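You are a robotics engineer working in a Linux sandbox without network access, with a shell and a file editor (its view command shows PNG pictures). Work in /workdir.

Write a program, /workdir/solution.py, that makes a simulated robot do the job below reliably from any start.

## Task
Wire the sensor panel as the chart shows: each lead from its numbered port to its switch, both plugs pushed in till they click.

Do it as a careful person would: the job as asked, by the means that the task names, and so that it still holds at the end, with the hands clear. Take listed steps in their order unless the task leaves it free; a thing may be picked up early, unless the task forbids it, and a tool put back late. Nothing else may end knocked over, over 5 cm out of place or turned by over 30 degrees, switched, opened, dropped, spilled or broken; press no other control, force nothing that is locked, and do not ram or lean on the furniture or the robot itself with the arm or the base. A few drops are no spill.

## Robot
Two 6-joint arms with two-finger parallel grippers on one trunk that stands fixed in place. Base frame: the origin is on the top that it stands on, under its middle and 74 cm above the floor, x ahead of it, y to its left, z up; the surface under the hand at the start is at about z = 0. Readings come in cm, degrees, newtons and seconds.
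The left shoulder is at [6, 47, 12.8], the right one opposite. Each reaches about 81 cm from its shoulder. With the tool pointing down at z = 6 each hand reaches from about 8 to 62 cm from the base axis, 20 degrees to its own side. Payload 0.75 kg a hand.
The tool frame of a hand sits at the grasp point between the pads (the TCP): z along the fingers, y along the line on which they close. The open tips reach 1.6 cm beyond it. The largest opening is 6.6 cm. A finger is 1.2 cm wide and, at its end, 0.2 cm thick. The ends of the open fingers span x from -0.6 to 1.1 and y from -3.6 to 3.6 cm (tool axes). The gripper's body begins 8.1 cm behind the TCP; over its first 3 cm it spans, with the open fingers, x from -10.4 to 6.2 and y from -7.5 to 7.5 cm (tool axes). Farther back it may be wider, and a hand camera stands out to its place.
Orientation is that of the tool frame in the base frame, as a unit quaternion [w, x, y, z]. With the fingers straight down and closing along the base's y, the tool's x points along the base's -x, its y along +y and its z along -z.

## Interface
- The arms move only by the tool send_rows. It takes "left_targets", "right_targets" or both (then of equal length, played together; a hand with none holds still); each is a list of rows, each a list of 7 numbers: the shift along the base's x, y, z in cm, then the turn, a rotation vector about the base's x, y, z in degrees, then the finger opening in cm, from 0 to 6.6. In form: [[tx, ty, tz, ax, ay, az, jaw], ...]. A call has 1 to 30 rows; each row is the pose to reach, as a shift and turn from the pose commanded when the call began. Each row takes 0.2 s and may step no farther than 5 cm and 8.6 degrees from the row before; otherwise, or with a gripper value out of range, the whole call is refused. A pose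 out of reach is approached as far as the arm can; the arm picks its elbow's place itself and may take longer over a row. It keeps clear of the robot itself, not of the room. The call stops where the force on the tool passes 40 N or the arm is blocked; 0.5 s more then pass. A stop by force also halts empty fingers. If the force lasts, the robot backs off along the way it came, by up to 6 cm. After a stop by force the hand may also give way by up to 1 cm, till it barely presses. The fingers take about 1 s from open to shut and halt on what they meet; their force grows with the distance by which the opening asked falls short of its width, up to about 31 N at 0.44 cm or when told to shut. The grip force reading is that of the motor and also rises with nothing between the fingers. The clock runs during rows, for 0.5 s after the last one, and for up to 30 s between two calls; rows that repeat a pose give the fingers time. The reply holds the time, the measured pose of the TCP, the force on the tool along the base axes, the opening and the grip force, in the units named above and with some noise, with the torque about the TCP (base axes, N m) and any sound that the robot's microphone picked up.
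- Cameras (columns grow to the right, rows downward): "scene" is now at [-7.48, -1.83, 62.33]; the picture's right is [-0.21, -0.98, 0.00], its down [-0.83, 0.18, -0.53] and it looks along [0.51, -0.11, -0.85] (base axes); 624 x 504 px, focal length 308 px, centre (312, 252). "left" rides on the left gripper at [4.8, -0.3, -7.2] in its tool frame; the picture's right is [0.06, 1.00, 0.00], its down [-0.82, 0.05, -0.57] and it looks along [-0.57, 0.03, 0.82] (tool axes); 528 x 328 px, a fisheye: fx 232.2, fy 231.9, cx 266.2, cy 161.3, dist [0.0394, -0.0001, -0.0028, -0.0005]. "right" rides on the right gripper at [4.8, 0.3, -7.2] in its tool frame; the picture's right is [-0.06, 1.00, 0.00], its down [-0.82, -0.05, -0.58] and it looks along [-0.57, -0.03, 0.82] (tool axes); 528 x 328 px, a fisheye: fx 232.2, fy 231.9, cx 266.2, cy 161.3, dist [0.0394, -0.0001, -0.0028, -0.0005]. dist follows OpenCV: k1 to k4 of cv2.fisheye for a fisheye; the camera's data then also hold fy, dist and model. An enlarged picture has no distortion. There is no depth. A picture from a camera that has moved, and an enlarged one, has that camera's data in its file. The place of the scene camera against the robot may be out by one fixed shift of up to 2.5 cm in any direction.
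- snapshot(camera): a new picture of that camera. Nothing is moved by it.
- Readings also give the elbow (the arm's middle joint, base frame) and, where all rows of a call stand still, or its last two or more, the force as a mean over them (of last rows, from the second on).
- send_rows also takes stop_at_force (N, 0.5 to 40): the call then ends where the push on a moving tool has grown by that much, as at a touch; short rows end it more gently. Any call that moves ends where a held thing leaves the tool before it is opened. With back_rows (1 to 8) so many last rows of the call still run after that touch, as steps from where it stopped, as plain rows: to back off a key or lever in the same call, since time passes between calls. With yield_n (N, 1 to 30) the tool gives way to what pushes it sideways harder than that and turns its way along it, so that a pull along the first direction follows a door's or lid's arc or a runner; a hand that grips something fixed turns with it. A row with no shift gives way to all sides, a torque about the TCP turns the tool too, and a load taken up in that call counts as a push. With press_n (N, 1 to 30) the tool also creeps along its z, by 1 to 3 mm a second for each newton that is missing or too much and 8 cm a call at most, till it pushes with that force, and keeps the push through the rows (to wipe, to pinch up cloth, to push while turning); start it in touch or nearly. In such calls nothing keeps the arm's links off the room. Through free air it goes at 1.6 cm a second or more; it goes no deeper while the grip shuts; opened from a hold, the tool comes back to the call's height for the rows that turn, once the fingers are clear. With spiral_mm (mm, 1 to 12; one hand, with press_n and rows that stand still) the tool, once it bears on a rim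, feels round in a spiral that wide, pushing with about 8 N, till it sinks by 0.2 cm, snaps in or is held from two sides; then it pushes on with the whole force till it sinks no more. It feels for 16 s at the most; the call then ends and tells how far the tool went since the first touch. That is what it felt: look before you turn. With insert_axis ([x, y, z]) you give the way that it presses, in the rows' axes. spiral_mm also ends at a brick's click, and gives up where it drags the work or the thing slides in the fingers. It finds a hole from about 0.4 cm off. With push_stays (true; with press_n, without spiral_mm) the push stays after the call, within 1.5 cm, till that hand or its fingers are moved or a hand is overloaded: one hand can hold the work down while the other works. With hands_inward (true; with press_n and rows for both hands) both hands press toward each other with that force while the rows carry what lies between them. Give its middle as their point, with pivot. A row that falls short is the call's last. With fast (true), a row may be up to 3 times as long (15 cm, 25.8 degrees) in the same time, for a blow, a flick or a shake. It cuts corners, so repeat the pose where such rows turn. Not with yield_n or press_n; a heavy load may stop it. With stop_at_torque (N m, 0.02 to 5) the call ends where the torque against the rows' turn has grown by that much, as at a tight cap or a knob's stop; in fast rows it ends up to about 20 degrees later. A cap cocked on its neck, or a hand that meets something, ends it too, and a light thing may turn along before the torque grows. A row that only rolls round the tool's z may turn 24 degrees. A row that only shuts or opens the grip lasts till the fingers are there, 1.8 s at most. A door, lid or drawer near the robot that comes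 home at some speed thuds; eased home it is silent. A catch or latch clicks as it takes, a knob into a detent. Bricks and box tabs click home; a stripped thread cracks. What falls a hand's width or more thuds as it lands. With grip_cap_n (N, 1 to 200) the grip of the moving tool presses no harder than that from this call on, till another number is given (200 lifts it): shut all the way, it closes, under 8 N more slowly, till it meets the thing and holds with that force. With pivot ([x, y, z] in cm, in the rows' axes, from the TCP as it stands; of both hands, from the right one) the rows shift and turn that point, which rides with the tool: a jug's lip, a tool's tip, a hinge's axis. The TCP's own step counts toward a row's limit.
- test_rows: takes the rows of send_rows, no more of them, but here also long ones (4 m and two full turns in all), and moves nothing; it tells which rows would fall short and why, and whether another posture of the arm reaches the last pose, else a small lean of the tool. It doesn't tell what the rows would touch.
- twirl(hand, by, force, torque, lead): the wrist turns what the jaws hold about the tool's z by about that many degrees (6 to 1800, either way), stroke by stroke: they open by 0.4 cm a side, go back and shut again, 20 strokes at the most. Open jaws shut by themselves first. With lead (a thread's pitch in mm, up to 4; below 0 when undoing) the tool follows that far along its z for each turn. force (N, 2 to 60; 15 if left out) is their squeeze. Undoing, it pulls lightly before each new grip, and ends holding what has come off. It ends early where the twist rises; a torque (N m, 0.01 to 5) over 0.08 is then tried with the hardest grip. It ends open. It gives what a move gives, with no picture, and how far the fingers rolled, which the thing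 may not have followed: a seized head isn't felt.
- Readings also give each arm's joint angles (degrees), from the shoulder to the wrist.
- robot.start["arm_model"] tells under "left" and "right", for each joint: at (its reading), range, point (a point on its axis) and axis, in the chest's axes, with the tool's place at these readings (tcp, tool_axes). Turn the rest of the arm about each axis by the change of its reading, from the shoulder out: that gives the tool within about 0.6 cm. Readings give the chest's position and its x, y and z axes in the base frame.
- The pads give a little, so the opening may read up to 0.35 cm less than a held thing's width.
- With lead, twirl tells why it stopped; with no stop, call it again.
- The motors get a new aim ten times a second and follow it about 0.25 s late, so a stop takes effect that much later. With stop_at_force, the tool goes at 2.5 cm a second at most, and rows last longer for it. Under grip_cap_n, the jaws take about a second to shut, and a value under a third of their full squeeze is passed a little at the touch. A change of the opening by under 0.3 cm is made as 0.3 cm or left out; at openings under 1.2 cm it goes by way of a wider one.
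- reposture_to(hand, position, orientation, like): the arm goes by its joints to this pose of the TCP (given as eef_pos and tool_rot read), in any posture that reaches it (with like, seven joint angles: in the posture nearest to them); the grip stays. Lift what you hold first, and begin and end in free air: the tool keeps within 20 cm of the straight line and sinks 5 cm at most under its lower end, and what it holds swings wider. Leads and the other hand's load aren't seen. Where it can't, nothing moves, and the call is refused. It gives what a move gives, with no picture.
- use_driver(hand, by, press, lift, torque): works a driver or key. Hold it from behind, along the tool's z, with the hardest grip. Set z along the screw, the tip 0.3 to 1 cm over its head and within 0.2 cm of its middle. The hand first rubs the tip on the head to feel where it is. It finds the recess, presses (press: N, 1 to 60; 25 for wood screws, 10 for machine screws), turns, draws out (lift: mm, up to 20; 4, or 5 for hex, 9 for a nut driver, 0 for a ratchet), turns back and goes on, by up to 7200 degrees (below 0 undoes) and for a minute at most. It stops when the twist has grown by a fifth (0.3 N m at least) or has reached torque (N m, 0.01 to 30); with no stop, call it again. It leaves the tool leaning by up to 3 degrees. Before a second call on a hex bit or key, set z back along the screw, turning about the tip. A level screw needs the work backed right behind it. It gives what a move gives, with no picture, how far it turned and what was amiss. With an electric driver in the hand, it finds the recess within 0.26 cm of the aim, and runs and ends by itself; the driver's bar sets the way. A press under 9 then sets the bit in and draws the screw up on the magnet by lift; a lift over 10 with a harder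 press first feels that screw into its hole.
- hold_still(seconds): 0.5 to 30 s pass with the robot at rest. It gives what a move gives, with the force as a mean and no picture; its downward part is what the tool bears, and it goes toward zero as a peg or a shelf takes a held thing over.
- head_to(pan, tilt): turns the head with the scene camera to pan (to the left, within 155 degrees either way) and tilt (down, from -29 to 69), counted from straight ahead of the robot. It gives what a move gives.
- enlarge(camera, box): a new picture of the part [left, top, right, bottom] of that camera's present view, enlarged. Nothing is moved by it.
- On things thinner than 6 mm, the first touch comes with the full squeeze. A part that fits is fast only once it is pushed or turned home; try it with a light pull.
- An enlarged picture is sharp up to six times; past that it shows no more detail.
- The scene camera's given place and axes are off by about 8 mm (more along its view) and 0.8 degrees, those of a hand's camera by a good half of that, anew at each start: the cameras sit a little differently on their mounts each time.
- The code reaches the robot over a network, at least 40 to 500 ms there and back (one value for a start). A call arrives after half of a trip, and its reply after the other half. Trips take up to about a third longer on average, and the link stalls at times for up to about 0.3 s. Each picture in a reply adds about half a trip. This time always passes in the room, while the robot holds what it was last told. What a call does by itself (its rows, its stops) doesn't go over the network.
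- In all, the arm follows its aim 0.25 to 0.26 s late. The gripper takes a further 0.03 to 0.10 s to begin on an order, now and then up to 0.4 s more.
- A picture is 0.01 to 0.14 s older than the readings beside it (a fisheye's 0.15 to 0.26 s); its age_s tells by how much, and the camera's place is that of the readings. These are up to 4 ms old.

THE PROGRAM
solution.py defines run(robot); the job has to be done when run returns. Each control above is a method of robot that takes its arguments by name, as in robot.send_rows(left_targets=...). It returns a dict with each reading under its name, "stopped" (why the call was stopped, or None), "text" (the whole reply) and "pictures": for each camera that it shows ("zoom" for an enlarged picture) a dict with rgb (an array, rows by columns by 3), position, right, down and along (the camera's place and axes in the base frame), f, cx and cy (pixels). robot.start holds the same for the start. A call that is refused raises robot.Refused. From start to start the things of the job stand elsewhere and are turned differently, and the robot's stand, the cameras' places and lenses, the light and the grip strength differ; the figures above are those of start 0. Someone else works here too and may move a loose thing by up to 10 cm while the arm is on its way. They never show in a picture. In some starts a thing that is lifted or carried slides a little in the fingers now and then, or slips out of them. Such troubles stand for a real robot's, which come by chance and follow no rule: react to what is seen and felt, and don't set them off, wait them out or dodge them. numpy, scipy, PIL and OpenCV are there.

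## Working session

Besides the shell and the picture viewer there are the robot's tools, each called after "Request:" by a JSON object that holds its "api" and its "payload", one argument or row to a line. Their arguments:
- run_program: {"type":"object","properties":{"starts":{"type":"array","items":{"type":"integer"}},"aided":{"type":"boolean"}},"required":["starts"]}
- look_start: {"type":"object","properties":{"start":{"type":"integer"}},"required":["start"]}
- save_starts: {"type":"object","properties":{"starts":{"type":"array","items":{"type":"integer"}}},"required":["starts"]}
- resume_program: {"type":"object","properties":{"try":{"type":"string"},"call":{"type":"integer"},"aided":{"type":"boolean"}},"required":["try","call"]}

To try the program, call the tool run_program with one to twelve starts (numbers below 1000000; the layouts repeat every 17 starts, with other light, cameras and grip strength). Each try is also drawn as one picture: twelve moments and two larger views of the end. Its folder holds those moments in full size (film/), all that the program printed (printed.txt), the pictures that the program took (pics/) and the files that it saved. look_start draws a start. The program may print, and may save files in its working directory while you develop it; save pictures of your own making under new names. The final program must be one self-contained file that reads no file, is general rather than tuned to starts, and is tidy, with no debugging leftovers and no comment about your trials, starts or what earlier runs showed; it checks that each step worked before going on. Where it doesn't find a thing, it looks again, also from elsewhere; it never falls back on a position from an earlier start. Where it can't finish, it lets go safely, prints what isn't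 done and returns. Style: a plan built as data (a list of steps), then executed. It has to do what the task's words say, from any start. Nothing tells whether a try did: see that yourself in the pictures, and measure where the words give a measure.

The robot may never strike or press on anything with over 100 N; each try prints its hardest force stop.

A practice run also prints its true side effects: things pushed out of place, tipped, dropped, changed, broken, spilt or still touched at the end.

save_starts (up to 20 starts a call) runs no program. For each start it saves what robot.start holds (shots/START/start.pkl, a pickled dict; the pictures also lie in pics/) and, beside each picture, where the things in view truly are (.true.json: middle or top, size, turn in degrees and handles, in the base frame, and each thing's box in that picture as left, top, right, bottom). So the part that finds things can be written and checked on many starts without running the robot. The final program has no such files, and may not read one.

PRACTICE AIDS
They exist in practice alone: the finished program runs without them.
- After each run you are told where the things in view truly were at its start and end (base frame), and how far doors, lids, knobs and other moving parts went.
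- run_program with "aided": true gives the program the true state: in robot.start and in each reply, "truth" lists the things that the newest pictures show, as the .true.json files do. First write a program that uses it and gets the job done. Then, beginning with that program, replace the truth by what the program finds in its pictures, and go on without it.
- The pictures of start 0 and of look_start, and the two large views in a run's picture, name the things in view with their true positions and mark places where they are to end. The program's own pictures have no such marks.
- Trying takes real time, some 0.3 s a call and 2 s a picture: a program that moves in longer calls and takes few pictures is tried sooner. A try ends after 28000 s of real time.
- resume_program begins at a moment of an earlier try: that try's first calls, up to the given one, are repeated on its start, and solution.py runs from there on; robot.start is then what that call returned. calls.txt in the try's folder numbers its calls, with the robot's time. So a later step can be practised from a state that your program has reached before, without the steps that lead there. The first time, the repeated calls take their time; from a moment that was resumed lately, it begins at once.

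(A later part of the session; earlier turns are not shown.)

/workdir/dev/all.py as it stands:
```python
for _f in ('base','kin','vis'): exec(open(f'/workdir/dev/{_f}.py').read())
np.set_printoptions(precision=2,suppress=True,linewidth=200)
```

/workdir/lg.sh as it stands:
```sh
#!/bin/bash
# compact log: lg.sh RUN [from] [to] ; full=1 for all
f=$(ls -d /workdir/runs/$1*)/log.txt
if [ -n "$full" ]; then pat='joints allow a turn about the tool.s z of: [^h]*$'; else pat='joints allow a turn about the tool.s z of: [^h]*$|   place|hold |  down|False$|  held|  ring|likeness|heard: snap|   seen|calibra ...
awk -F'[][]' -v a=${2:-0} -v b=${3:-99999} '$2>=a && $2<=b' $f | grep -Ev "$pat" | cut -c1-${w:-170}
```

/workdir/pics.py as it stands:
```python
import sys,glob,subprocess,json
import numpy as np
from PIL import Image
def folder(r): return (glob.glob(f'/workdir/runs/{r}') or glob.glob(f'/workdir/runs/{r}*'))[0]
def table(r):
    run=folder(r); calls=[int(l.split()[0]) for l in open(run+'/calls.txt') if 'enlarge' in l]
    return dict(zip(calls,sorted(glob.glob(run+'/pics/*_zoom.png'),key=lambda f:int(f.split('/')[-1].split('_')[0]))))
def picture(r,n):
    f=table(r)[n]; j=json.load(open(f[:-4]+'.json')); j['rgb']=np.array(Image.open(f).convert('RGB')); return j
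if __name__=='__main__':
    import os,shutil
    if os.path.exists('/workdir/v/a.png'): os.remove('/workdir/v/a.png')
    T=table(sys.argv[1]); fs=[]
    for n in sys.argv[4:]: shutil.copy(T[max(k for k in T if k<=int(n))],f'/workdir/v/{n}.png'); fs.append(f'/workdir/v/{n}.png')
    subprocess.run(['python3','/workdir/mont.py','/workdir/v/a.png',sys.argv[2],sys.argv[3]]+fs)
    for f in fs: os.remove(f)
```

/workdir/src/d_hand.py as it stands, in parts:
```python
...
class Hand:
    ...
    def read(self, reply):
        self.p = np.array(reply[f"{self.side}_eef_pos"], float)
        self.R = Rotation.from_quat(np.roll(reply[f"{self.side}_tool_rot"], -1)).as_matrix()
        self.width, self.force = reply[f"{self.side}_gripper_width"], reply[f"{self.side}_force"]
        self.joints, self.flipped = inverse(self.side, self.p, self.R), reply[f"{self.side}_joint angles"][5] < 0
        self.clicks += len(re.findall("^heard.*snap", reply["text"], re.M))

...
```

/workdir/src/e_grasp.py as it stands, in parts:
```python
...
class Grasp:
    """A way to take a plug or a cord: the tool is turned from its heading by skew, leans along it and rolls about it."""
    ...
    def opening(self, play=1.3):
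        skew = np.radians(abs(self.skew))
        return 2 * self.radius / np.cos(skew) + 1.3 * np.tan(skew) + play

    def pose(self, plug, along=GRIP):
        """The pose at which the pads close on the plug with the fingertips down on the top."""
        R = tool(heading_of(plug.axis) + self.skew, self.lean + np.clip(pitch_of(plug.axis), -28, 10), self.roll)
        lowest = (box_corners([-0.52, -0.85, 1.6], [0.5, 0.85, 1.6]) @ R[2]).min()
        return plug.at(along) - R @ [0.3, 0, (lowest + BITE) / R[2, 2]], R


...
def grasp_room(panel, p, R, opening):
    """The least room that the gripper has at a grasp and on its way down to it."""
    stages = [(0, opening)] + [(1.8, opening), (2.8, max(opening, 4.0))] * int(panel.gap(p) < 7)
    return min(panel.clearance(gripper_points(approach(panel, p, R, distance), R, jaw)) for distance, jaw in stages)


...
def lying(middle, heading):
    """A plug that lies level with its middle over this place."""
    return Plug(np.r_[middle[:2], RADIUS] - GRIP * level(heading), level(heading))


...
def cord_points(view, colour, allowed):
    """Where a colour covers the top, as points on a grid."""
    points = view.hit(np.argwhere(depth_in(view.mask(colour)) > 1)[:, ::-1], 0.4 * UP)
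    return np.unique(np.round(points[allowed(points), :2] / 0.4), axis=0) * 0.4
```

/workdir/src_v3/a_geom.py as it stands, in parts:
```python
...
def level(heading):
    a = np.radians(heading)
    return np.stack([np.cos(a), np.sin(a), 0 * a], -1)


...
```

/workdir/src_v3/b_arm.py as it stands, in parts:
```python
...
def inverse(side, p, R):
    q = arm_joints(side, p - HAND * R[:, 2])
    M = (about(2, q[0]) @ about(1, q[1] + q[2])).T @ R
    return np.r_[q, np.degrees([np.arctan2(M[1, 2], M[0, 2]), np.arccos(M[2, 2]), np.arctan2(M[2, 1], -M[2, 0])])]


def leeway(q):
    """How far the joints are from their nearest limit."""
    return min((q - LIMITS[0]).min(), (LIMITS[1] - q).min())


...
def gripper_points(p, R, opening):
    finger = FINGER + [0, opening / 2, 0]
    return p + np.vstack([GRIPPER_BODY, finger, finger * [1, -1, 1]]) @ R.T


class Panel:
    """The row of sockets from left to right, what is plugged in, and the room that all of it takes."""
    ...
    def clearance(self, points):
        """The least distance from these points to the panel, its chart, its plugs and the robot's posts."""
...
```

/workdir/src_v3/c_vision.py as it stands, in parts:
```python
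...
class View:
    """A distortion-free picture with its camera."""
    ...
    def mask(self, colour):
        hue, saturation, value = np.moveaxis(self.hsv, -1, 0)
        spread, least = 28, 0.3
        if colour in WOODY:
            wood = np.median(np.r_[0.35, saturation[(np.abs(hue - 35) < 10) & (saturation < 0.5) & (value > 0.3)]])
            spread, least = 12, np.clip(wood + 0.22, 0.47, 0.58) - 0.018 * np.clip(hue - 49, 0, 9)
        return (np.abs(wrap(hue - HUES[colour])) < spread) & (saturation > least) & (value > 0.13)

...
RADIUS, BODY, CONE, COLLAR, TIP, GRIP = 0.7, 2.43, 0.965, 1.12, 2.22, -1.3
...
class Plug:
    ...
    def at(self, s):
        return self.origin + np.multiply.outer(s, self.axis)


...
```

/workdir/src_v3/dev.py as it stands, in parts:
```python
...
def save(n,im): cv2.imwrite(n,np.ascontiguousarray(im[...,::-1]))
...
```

```bash
cd /workdir; ./lg.sh 031_start15 | grep -E "plan_tug|pick|tug|lay|insert|!!" | cut -c1-120 | sed -n '1,24p;58,120p'; ./lg.sh 031_start16 22 45 | cut -c1-200
```

```text
[25]    plan_tug 0 inf
[25] pick green left 10 0 -8 15.9 gap -1.5
[28] !! the green plug is out of reach
[33]    plan_tug 0 inf
[33] pick green right 45 42 15 20.8 gap 2.5
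[36] !! the green plug is out of reach
[41]    plan_tug 0 inf
[41] pick green left 45 42 15 20.8 gap 2.5
[44] !! the green plug is out of reach
[51]    plan_tug 0 inf
[51] pick green left 10 0 -8 22.3 gap -1.7
[54] !! the green plug is out of reach
[59]    plan_tug 0 inf
[59] pick green left 10 0 -8 28.3 gap -1.7
[62] !! the green plug is out of reach
[67]    plan_tug 0 inf
[67] pick green left 10 0 -8 34.2 gap -1.7
[70] !! the green plug is out of reach
[77] pick green right 45 42 15 27.1 gap 2.5
[80] !! the green plug is out of reach
[85] pick green left 45 42 15 27.4 gap 2.5
[88] !! the green plug is out of reach
[95] pick green right 45 42 15 32.9 gap 2.5
[98] !! the green plug is out of reach
[454] insert blue 6 right 0
[483] pick yellow left -10 28 0 1.9 gap 26.5
[494] insert yellow 0 left 0
[528] pick yellow left 0 28 0 3.0 gap 25.5
[539] insert yellow 4 left 0
[576] pick green right 0 28 0 5.4 gap 17.7
[582] !! another lead lies across the green plug
[591] pick green left 0 28 0 0.0 gap 18.9
[607] lay [25.47 23.96  1.84] 75
[620] pick green right 0 28 0 5.8 gap 15.2
[626] !! another lead lies across the green plug
[633] pick green left 0 28 0 0.0 gap 15.8
[649] lay [25.49 24.08  1.76] 75
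[658] pick green left 0 28 0 0.0 gap 18.8
[674] lay [25.49 23.99  1.74] 75
[683] pick green right 0 28 0 6.3 gap 14.9
[689] !! another lead lies across the green plug
[696] pick green left 0 28 0 0.0 gap 18.9
[712] lay [25.46 23.96  1.75] 75
[721] pick green left 0 28 0 0.0 gap 19.0
[737] lay [25.48 23.95  1.75] 75
[752] pick green left 0 28 0 0.0 gap 12.9
[763] insert green 3 left 0
[808]    plan_tug 44 0.51
[808] tug green [17.68  7.52  0.7 ] 81 right 0 28 0 gap 26.9 to [14.97 -5.16  2.64]
[836] pick green right 0 28 0 2.8 gap 21.7
[842] !! another lead lies across the green plug
[851] pick green right 0 28 0 8.9 gap 21.7
[857] !! another lead lies across the green plug
[864] pick green left 0 28 0 3.8 gap 21.3
[870] !! another lead lies across the green plug
[884]    plan_tug 52 0.51
[884] tug green [18.47  2.93  0.7 ] -119 left 0 28 0 gap 26.1 to [ 9.08 19.14  2.64]
[907] pick green right 32 35 15 7.3 gap 26.6
[918] lay [19.38 14.56  2.26] 75
[929] pick green right 10 28 8 2.3 gap 24.2
[940] insert green 7 right 0
[22]   seat  set()
[22] survey {'o': [(39, -8, -88, 0.98), (40, 39, 90, 0.96)], 'y': [(16, -7, -92, 0.98), (19, 40, 86, 0.98)], 'g': [(37, -21, -88, 0.97), (35, 26, 90, 0.96)], 'b': [(22, 1
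[22] == plug_in orange 1 0
[24]   seat  set()
[24] survey {'o': [(39, -8, -88, 0.98), (40, 39, 90, 0.96)], 'y': [(16, -7, -92, 0.98), (19, 40, 86, 0.98)], 'g': [(37, -21, -88, 0.97), (35, 26, 90, 0.96)], 'b': [(22, 1
[25]    crowd 0.0 detour 0.0
[28]    plan_tug 35 7.56
[28] tug orange [39.68 33.92  0.7 ] -96 left 20 35 8 gap 3.6 to [26.77 35.31  2.72]
[33] !! the orange cord isn't where it was
[35] == plug_in orange 1 1
[37]   seat  set()
[37] survey {'o': [(39, -8, -88, 0.98), (40, 39, 90, 0.96)], 'y': [(19, 40, 86, 0.98), (16, -7, -92, 0.98)], 'g': [(37, -21, -88, 0.97), (35, 26, 90, 0.96)], 'b': [(22, 1
[38]    crowd 0.0 detour 0.0
[38] pick orange left 32 35 15 7.3 gap 4.6
```

```bash
cd /workdir && cat src/all.py; grep -E "wiring|scene shift" runs/031_start15/log.txt | cut -c1-200; cat > /tmp/t1.py <<'EOF'
exec(open('/workdir/src/all.py').read())
class H: side='left'
panel = Panel(np.array([[44.7, y, 5] for y in (25, 17, 8.5, 5.1, 1.7, -5.1, -8.5, -17.1, -24.5, -32)]), level(0), None)
for gap in (1.0,1.5,2.0,2.5,3):
  piece = lying(np.array([44.7-gap, 5.]), -90)
  out=[]
  for way in product((32,45,60,70),(28,35,42),(0,8,15,-8,-15,22,-22)):
    g=Grasp(H,*way,piece,0.35); p,R=g.pose(piece)
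    pts=gripper_points(p,R,g.opening())
    out.append((round(panel.clearance(pts),2), round(panel.clearance(pts[:-24]),2), round(grasp_room(panel,p,R,g.opening()),2), round(pts[:-24,2].min(),1), way, round(g.opening(),1), round(leeway(inverse('left',p,R)))))
  print(gap, *sorted(out)[::-1][:5], sep='\n   ')
EOF
python3 /tmp/t1.py; python3 pics.py 031_start16 3 0.8 30 31 33
```

```text
import sys; sys.path.insert(0,'/workdir')
import glob as _g
for _f in sorted(_g.glob('/workdir/src/[a-z]_*.py'))+['/workdir/src/dev.py']: exec(compile(open(_f).read(),_f,'exec'))
[9] wiring {'orange': (1, 2), 'yellow': (0, 4), 'green': (7, 3), 'blue': (8, 6), 'purple': (9, 5)} [43.25 22.61  5.  ] 0.06
[20] scene shift [1.32 1.77 0.  ] [array([1.19, 0.96, 1.07]), array([1.46, 2.57, 1.26])]
1.0
   (np.float64(0.26), np.float64(0.45), np.float64(0.0), np.float64(2.3), (70, 42, -22), np.float64(6.9), -10)
   (np.float64(0.04), np.float64(1.83), np.float64(0.0), np.float64(2.6), (70, 42, -8), np.float64(6.9), 5)
   (np.float64(0.02), np.float64(1.21), np.float64(0.0), np.float64(2.4), (70, 42, -15), np.float64(6.9), -3)
   (np.float64(0.0), np.float64(3.79), np.float64(0.0), np.float64(2.3), (70, 42, 22), np.float64(6.9), 27)
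   (np.float64(0.0), np.float64(3.21), np.float64(0.0), np.float64(2.4), (70, 42, 15), np.float64(6.9), 28)
1.5
   (np.float64(0.52), np.float64(1.3), np.float64(0.0), np.float64(2.4), (70, 42, -15), np.float64(6.9), -3)
   (np.float64(0.49), np.float64(2.02), np.float64(0.0), np.float64(2.6), (70, 42, -8), np.float64(6.9), 5)
   (np.float64(0.45), np.float64(0.45), np.float64(0.05), np.float64(2.3), (70, 42, -22), np.float64(6.9), -9)
   (np.float64(0.22), np.float64(3.41), np.float64(0.1), np.float64(2.3), (60, 42, 22), np.float64(5.0), 25)
   (np.float64(0.19), np.float64(0.84), np.float64(0.19), np.float64(2.3), (32, 42, 22), np.float64(2.9), -2)
2.0
   (np.float64(1.02), np.float64(1.56), np.float64(0.31), np.float64(2.4), (70, 42, -15), np.float64(6.9), -2)
   (np.float64(0.83), np.float64(2.3), np.float64(0.28), np.float64(2.6), (70, 42, -8), np.float64(6.9), 5)
   (np.float64(0.69), np.float64(1.34), np.float64(0.69), np.float64(2.3), (32, 42, 22), np.float64(2.9), -2)
   (np.float64(0.68), np.float64(0.68), np.float64(0.53), np.float64(2.3), (70, 42, -22), np.float64(6.9), -9)
   (np.float64(0.67), np.float64(2.95), np.float64(0.0), np.float64(2.6), (70, 42, 0), np.float64(6.9), 13)
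2.5
   (np.float64(1.52), np.float64(1.91), np.float64(0.81), np.float64(2.4), (70, 42, -15), np.float64(6.9), -2)
   (np.float64(1.28), np.float64(2.65), np.float64(0.55), np.float64(2.6), (70, 42, -8), np.float64(6.9), 5)
   (np.float64(1.19), np.float64(1.76), np.float64(1.19), np.float64(2.3), (32, 42, 22), np.float64(2.9), -1)
   (np.float64(1.16), np.float64(3.32), np.float64(0.45), np.float64(2.6), (70, 42, 0), np.float64(6.9), 14)
   (np.float64(1.1), np.float64(1.56), np.float64(1.1), np.float64(3.4), (32, 35, 22), np.float64(2.9), 6)
3
   (np.float64(1.97), np.float64(2.32), np.float64(1.21), np.float64(2.4), (70, 42, -15), np.float64(6.9), -2)
   (np.float64(1.76), np.float64(3.04), np.float64(1.01), np.float64(2.6), (70, 42, -8), np.float64(6.9), 5)
   (np.float64(1.6), np.float64(2.21), np.float64(1.6), np.float64(2.3), (32, 42, 22), np.float64(2.9), -1)
   (np.float64(1.6), np.float64(2.02), np.float64(1.6), np.float64(3.4), (32, 35, 22), np.float64(2.9), 6)
   (np.float64(1.56), np.float64(3.72), np.float64(0.95), np.float64(2.6), (70, 42, 0), np.float64(6.9), 14)
```

View /workdir/v/a.png

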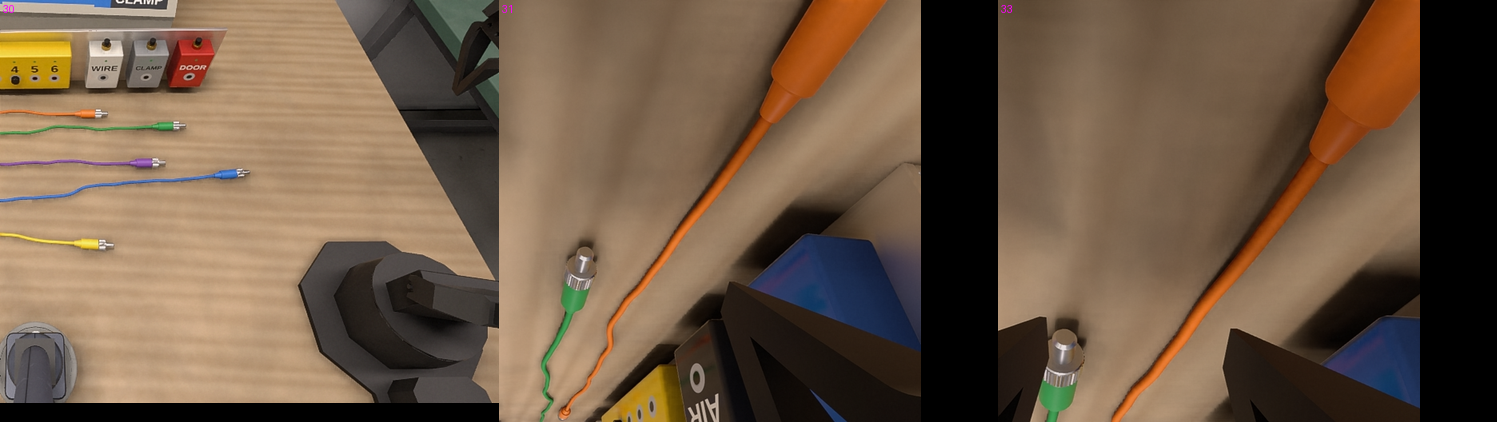

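```bash
cd /workdir && sed -n 1,110p src/c_vision.py; cat > /tmp/t2.py <<'EOF'
exec(open('/workdir/src/all.py').read())
import pics
ims=[]
for n in (31,33):
    v=View(pics.picture('031_start16',n)); m=v.mask('orange'); im=v.rgb.copy(); im[m]=(255,0,255); ims.append(im)
    piece=lying(np.array([39.68,33.92]),-96)
    points = cord_points(v, 'orange', lambda points: np.abs((points - piece.at(GRIP)) @ piece.axis) < 1)
    print(points, v.position)
save('v/a.png',np.hstack(ims))
EOF
python3 /tmp/t2.py; full=1 ./lg.sh 031_start16 28 33
```

```text
# ---------------------------------------------------------------- pictures

HUES = {"orange": 25, "yellow": 52, "green": 129, "blue": 217, "purple": 277}
WOODY = ("orange", "yellow")


class View:
    """A distortion-free picture with its camera."""

    def __init__(self, picture, shift=0.0):
        self.rgb = picture["rgb"]
        self.f = float(picture["f"])
        self.centre = np.array([picture["cx"], picture["cy"]], float) - 0.5
        self.position = np.array(picture["position"], float) + shift
        axes = np.array([picture["right"], picture["down"], picture["along"]], float).T
        self.axes = Rotation.from_matrix(axes).as_matrix()
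        self.size = np.array(self.rgb.shape[1::-1])
        self.smooth = cv2.GaussianBlur(self.rgb.astype(np.float32), (0, 0), 0.8)
        self.hsv = cv2.cvtColor(self.smooth / 255, cv2.COLOR_RGB2HSV)

    def pixel(self, points):
        local = (np.asarray(points) - self.position) @ self.axes
        return self.centre + self.f * local[..., :2] / np.maximum(local[..., 2:], 0.1)

    def ray(self, uv):
        n = (np.asarray(uv, float) - self.centre) / self.f
        return unit(np.concatenate([n, np.ones_like(n[..., :1])], -1) @ self.axes.T)

    def hit(self, uv, point, normal=UP):
        """Where the rays of these pixels meet a plane."""
        ray = self.ray(uv)
        return self.position + ray * (((point - self.position) @ normal) / (ray @ normal))[..., None]

    def scale(self, points):
        """Pixels to the cm at these points."""
        return self.f / ((np.asarray(points) - self.position) @ self.axes[:, 2])

    def inside(self, uv, margin=2):
        return np.all((uv > margin) & (uv < self.size - 1 - margin), -1)

    def mask(self, colour):
        hue, saturation, value = np.moveaxis(self.hsv, -1, 0)
        spread, least = 28, 0.3
        if colour in WOODY:
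            wood = np.median(np.r_[0.35, saturation[(np.abs(hue - 35) < 10) & (saturation < 0.5) & (value > 0.3)]])
            spread, least = 12, np.clip(wood + 0.22, 0.47, 0.58) - 0.018 * np.clip(hue - 49, 0, 9)
        return (np.abs(wrap(hue - HUES[colour])) < spread) & (saturation > least) & (value > 0.13)

    def other_colours(self, colour):
        return np.any([self.mask(other) for other in HUES if other != colour], 0).astype(np.float32)


def sample(image, uv):
    """The image at an array of sub-pixel places."""
    flat = np.asarray(uv, np.float32).reshape(-1, 2)
    grid = np.concatenate([flat, np.zeros((-len(flat) % 512, 2), np.float32)]).reshape(-1, 512, 2)
    out = cv2.remap(image, grid, None, cv2.INTER_LINEAR, borderMode=cv2.BORDER_REPLICATE)
    return out.reshape((-1,) + image.shape[2:])[:len(flat)].reshape(uv.shape[:-1] + image.shape[2:])


def disc(diameter):
    return cv2.getStructuringElement(cv2.MORPH_ELLIPSE, (int(diameter) | 1,) * 2)


def depth_in(mask):
    return cv2.distanceTransform(mask.astype(np.uint8), cv2.DIST_L2, 5)


def distance_field(mask):
    """A function from pixels to their signed distance from the mask's border."""
    field = np.where(mask, 0.5 - depth_in(mask), depth_in(~mask) - 0.5).astype(np.float32)
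    field = cv2.GaussianBlur(np.clip(field, -999, 999), (0, 0), 0.8)
    return lambda uv: ndimage.map_coordinates(field, uv.T[::-1], order=1, mode="nearest")


def find_edges(view, points, tangents, reach):
    """For each model point: its pixel, the normal there, and the offset and strength of the strongest edge along it."""
    uv = view.pixel(points)
    along = unit(view.pixel(points + 0.01 * tangents) - uv)
    normal = along[:, ::-1] * [1, -1]
    t = np.arange(-reach, reach + 0.01, 0.5)
    line = uv[:, None] + t[:, None] * normal[:, None]
    profile = sum(sample(view.smooth, line + k * along[:, None]) for k in (-1, 0, 1)) / 3
    slope = np.linalg.norm(profile[:, 2:] - profile[:, :-2], axis=-1)
    best = np.clip(np.argmax(slope * np.exp(-0.5 * (t[1:-1] / reach) ** 2), 1), 1, slope.shape[1] - 2)
    a, b, c = (slope[np.arange(len(uv)), best + k] for k in (-1, 0, 1))
    return uv, normal, t[best + 1] + 0.5 * np.clip(0.5 * (a - c) / np.minimum(a - 2 * b + c, -1e-6), -1, 1), b


def fit_edges(view, model, x, reaches, contrast, spread=np.inf):
    """Change x till the points of model(x) lie on edges of the picture; gives x and how well they do, from 0 to 1."""
    prior = np.ones(len(x)) / np.square(spread)
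    for reach in reaches:
        uv, normal, miss, strength = find_edges(view, *model(x), reach)
        weight = np.clip(strength / contrast, 0, 1) * view.inside(uv)
        J = np.stack([np.sum((view.pixel(model(x + k)[0]) - uv) * normal, 1) / 1e-4 for k in 1e-4 * np.eye(len(x))], 1)
        step = np.zeros(len(x))
        for _ in range(5):
            w = weight / (1 + ((miss - J @ step) / max(reach / 6, 0.5)) ** 2)
            step = np.linalg.solve(J.T @ (w[:, None] * J) + np.diag(prior + 1), J.T @ (w * miss) - prior * x)
        x, miss = x + step, miss - J @ step
    return x, float(np.mean(weight / (1 + (miss / 0.6) ** 2)))


def fit_fingers(view, p, R, width):
    """The shift of a hand's camera, in tool axes, that puts the fingers where the picture shows them."""
    a, b, c = np.array([[0.8, 0, 1.6], [-0.22, 0, 1.6], [-0.59, 0, -0.4]])
    edge = np.r_[np.linspace(a, b, 10)[1:-1], np.linspace(b, c, 15)[1:]]
    along = np.r_[[unit(b - a)] * 8, [unit(c - b)] * 14]
    points = np.r_[edge + [0, width / 2, 0], edge - [0, width / 2, 0]]
[[42.4 32.8]
 [42.4 33.2]
 [42.4 33.6]
 [42.4 34. ]
 [42.4 34.4]
 [42.4 34.8]
 [42.8 32.4]
 [42.8 32.8]
 [42.8 33.2]
 [42.8 33.6]
 [42.8 34. ]
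 [42.8 34.4]
 [42.8 34.8]
 [43.2 32.4]
 [43.2 32.8]
 [43.2 33.2]
 [43.2 33.6]
 [43.2 34. ]
 [43.2 34.4]] [33.85 41.84 11.01]
[[42.4 32.8]
 [42.4 33.2]
 [42.4 33.6]
 [42.4 34. ]
 [42.4 34.4]
 [42.4 34.8]
 [42.8 32.4]
 [42.8 32.8]
 [42.8 33.2]
 [42.8 33.6]
 [42.8 34. ]
 [42.8 34.4]
 [42.8 34.8]
 [43.2 32.4]
 [43.2 32.8]
 [43.2 33.2]
 [43.2 33.6]
 [43.2 34. ]
 [43.2 34.4]] [35.44 41.48  8.67]
[28]    plan_tug 35 7.56
[28] tug orange [39.68 33.92  0.7 ] -96 left 20 35 8 gap 3.6 to [26.77 35.31  2.72]
[32]    place [-0.19 -0.1  -0.03] [ 0.11 -0.   -0.06] sag [-0.4  -0.56 -0.07 -0.55 -1.63  0.26]
[33] !! the orange cord isn't where it was
```

View /workdir/v/a.png

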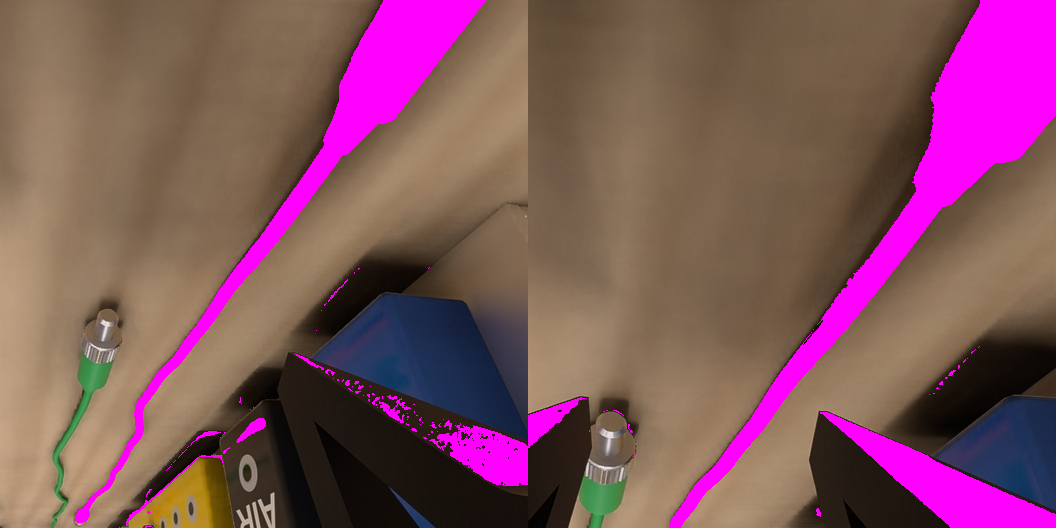

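```bash
cd /workdir && cat > dev/t_z.py <<'EOF'
import re,glob,numpy as np
rows=[]
for f in sorted(glob.glob('/workdir/runs/02[4-7]*/log.txt')+glob.glob('/workdir/runs/031*/log.txt')):
    t=open(f).read().split('\n'); ps=None; side=None; k=0
    for l in t:
        if 'scene shift' in l:
            a=re.findall(r'array\(\[([^\]]*)\]',l); ps=dict(zip(('left','right'),[float(x.split(',')[2]) for x in a]))
        m=re.search(r'\] pick \w+ (left|right)',l)
        if m: side=m.group(1); k=0
        m=re.search(r'   seen \[([^\]]*)\] (\S+) (\S+) (\S+)(.*)',l)
        if m and ps:
            p=np.array(m.group(1).split(),float)
            if 'shift' in l: sh=np.array(re.search(r'shift \[([^\]]*)\]',l).group(1).split(),float)
            elif p[2]<3.2 and abs(float(m.group(3)))<10:
                S=np.array([6,47 if side=='left' else -47]); d=p[:2]-S
                rows.append((np.hypot(*d),ps[side],p[2]-0.7,sh[:2]@d/np.hypot(*d),np.hypot(*sh[:2])))
r=np.array(rows); print(len(r))
for lo in range(15,66,7):
    s=r[(r[:,0]>=lo)&(r[:,0]<lo+7)]
    if len(s): print(lo,len(s),'dz',s[:,2].mean().round(2),s[:,2].std().round(2),'ps',s[:,1].mean().round(2),s[:,1].std().round(2),'resid',(s[:,2]-s[:,1]).std().round(2),'radial shift',s[:,3].mean().round(2),s[:,3].std().round(2),'max',s[:,4].max().round(1))
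A=np.c_[np.ones(len(r)),r[:,0],r[:,1]]; c=np.linalg.lstsq(A,r[:,2],rcond=None)[0]; print(c,(r[:,2]-A@c).std())
EOF
python3 dev/t_z.py
```

```text
304
15 12 dz 0.29 0.23 ps 0.01 0.62 resid 0.65 radial shift 0.03 0.95 max 1.9
22 41 dz 0.43 0.2 ps 0.4 0.6 resid 0.63 radial shift -0.21 0.7 max 2.8
29 67 dz 0.45 0.27 ps 0.42 0.69 resid 0.61 radial shift -0.13 0.68 max 2.4
36 54 dz 0.39 0.31 ps 0.05 0.75 resid 0.67 radial shift -0.19 0.7 max 2.0
43 55 dz 0.47 0.35 ps 0.2 0.81 resid 0.76 radial shift 0.03 0.7 max 1.9
50 26 dz 0.34 0.49 ps 0.19 0.87 resid 1.0 radial shift -0.16 0.69 max 1.9
57 33 dz 0.65 0.29 ps 0.78 0.57 resid 0.66 radial shift 0.17 0.31 max 1.2
64 14 dz 0.34 0.36 ps -0.21 0.81 resid 0.88 radial shift -0.0 0.51 max 2.5
[0.27627442 0.00306567 0.12383553] 0.3082921097443921
```

```bash
cd /workdir && ls shots | head -40 | tr '\n' ' '; python3 - <<'EOF'
import json,glob
f=sorted(glob.glob('/workdir/shots/15/**/*scene*.true.json',recursive=True))[0]
d=json.load(open(f)); print(json.dumps(d)[:700])
EOF
grep -h -m1 -E "wiring \{" runs/02[3-7]*/log.txt | wc -l; for r in $(ls -d runs/02[3-7]_start*); do s=$(grep -m1 "survey {" $r/log.txt | grep -oE "\(-?[0-9]+, -?[0-9]+" | tr -d '(,' | paste - - | awk '{print ($1+$3)/2, $1, $2, $3, $4}' | sort -rn | head -1); p=$(grep -m1 "wiring {" $r/log.txt | grep -oE "\} \[[^]]*" | cut -c4-); q=$(grep -m1 "scene shift" $r/log.txt | grep -oE "shift \[[^]]*" | cut -c8-); echo "${r#runs/} | $s | $p | $q"; done | sort -t_ -k2,2 -u
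```

```text
0 1 10 11 12 13 14 15 16 2 3 4 5 6 7 8 9 {"time_s": 0.0, "things": [{"name": "orange lead", "centre": [35.2, 10.2, 0.5], "corners": [[37.3, 31.6, 0.7], [37.0, -11.5, 0.7], [37.0, -11.5, 0.7], [37.3, 31.6, 0.7]], "top_z": 0.8, "box": [175, 221, 330, 246]}, {"name": "orange plug", "centre": [38.1, 34.1, 0.7], "size": [1.5, 1.5, 5.8], "yaw": -17.0, "tilt": 91, "foot_top_z": [-0.3, 1.8], "box": [154, 234, 175, 242]}, {"name": "orange plug", "centre": [37.5, -14.1, 0.7], "size": [1.5, 1.5, 5.8], "yaw": -169.0, "tilt": 91, "foot_top_z": [-0.3, 1.8], "box": [330, 214, 350, 223]}, {"name": "green lead", "centre": [43.7, 11.2, 0.3], "corners": [[42.0, -10.5, 0.7], [42.0, -10.5, 0.7], [45.7, 32.9, 0.7], [45.7, 32.9, 0.7]], "top_z": 0.7, "box
24
023_start0 | 34 33 -38 35 8 | 38.61 15.86  5.   | -0.06 -0.54 -0.  
027_start1 | 41 40 21 42 -25 | 44.96 29.11  5.   | -0.94  1.08 -0.  
024_start1 | 41.5 40 21 43 -25 | 44.96 29.1   5.   | -0.88  1.11 -0.  
025_start10 | 41 43 21 39 -27 | 43.28 26.66  5.   |  0.9  -2.87  0.  
026_start11 | 36.5 36 -33 37 13 | 44.25 18.52  5.   | -0.03  1.05 -0.  
026_start12 | 40 42 26 38 -21 | 42.86 25.86  5.   |  0.66 -1.61 -0.  
026_start13 | 40.5 43 -21 38 25 | 43.1  22.79  5.   |  1.48 -0.06 -0.  
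026_start14 | 29.5 27 10 32 -37 | 34.81 23.3   5.   | -1.06 -3.69  0.  
027_start14 | 29.5 32 -37 27 10 | 34.79 23.28  5.   | -1.02 -3.69  0.  
027_start15 | 44 42 -12 46 34 | 43.26 22.61  5.   | 1.25 1.78 0.  
026_start15 | 44 46 34 42 -12 | 43.24 22.61  5.   | 1.31 1.75 0.  
026_start16 | 39 39 -8 39 39 | 42.6  29.86  5.   |  0.62  0.87 -0.  
027_start16 | 39.5 40 39 39 -8 | 42.6  29.86  5.   |  0.62  0.86 -0.  
024_start2 | 33 34 -37 32 10 | 38.98 12.96  5.   | 0.02 3.61 0.  
024_start3 | 32.5 37 29 28 -18 | 40.4  26.88  5.   | -2.04 -1.69 -0.  
024_start4 | 40.5 41 -21 40 26 | 44.   26.33  5.   | -0.03 -0.82  0.  
025_start5 |  | 43.16 29.16  5.   |  1.45  0.32 -0.  
027_start5 | 37.5 39 -19 36 26 | 43.17 29.15  5.   |  1.48  0.32 -0.  
026_start5 | 37.5 39 -19 36 26 | 43.19 29.17  5.   |  1.49  0.3  -0.  
025_start6 | 34.5 34 25 35 -22 | 40.76 34.57  5.   | -0.7   0.25  0.  
025_start7 | 36.5 36 -37 37 9 | 39.65 17.82  5.   | -0.58  1.29  0.  
027_start8 | 35 35 21 35 -25 | 36.86 14.15  5.   | 2.84 1.88 0.  
025_start8 | 35 35 21 35 -25 | 36.86 14.16  5.   | 2.85 1.96 0.  
025_start9 | 25 19 19 31 -26 | 33.11 25.85  5.   |  0.04 -0.37  0.  
```

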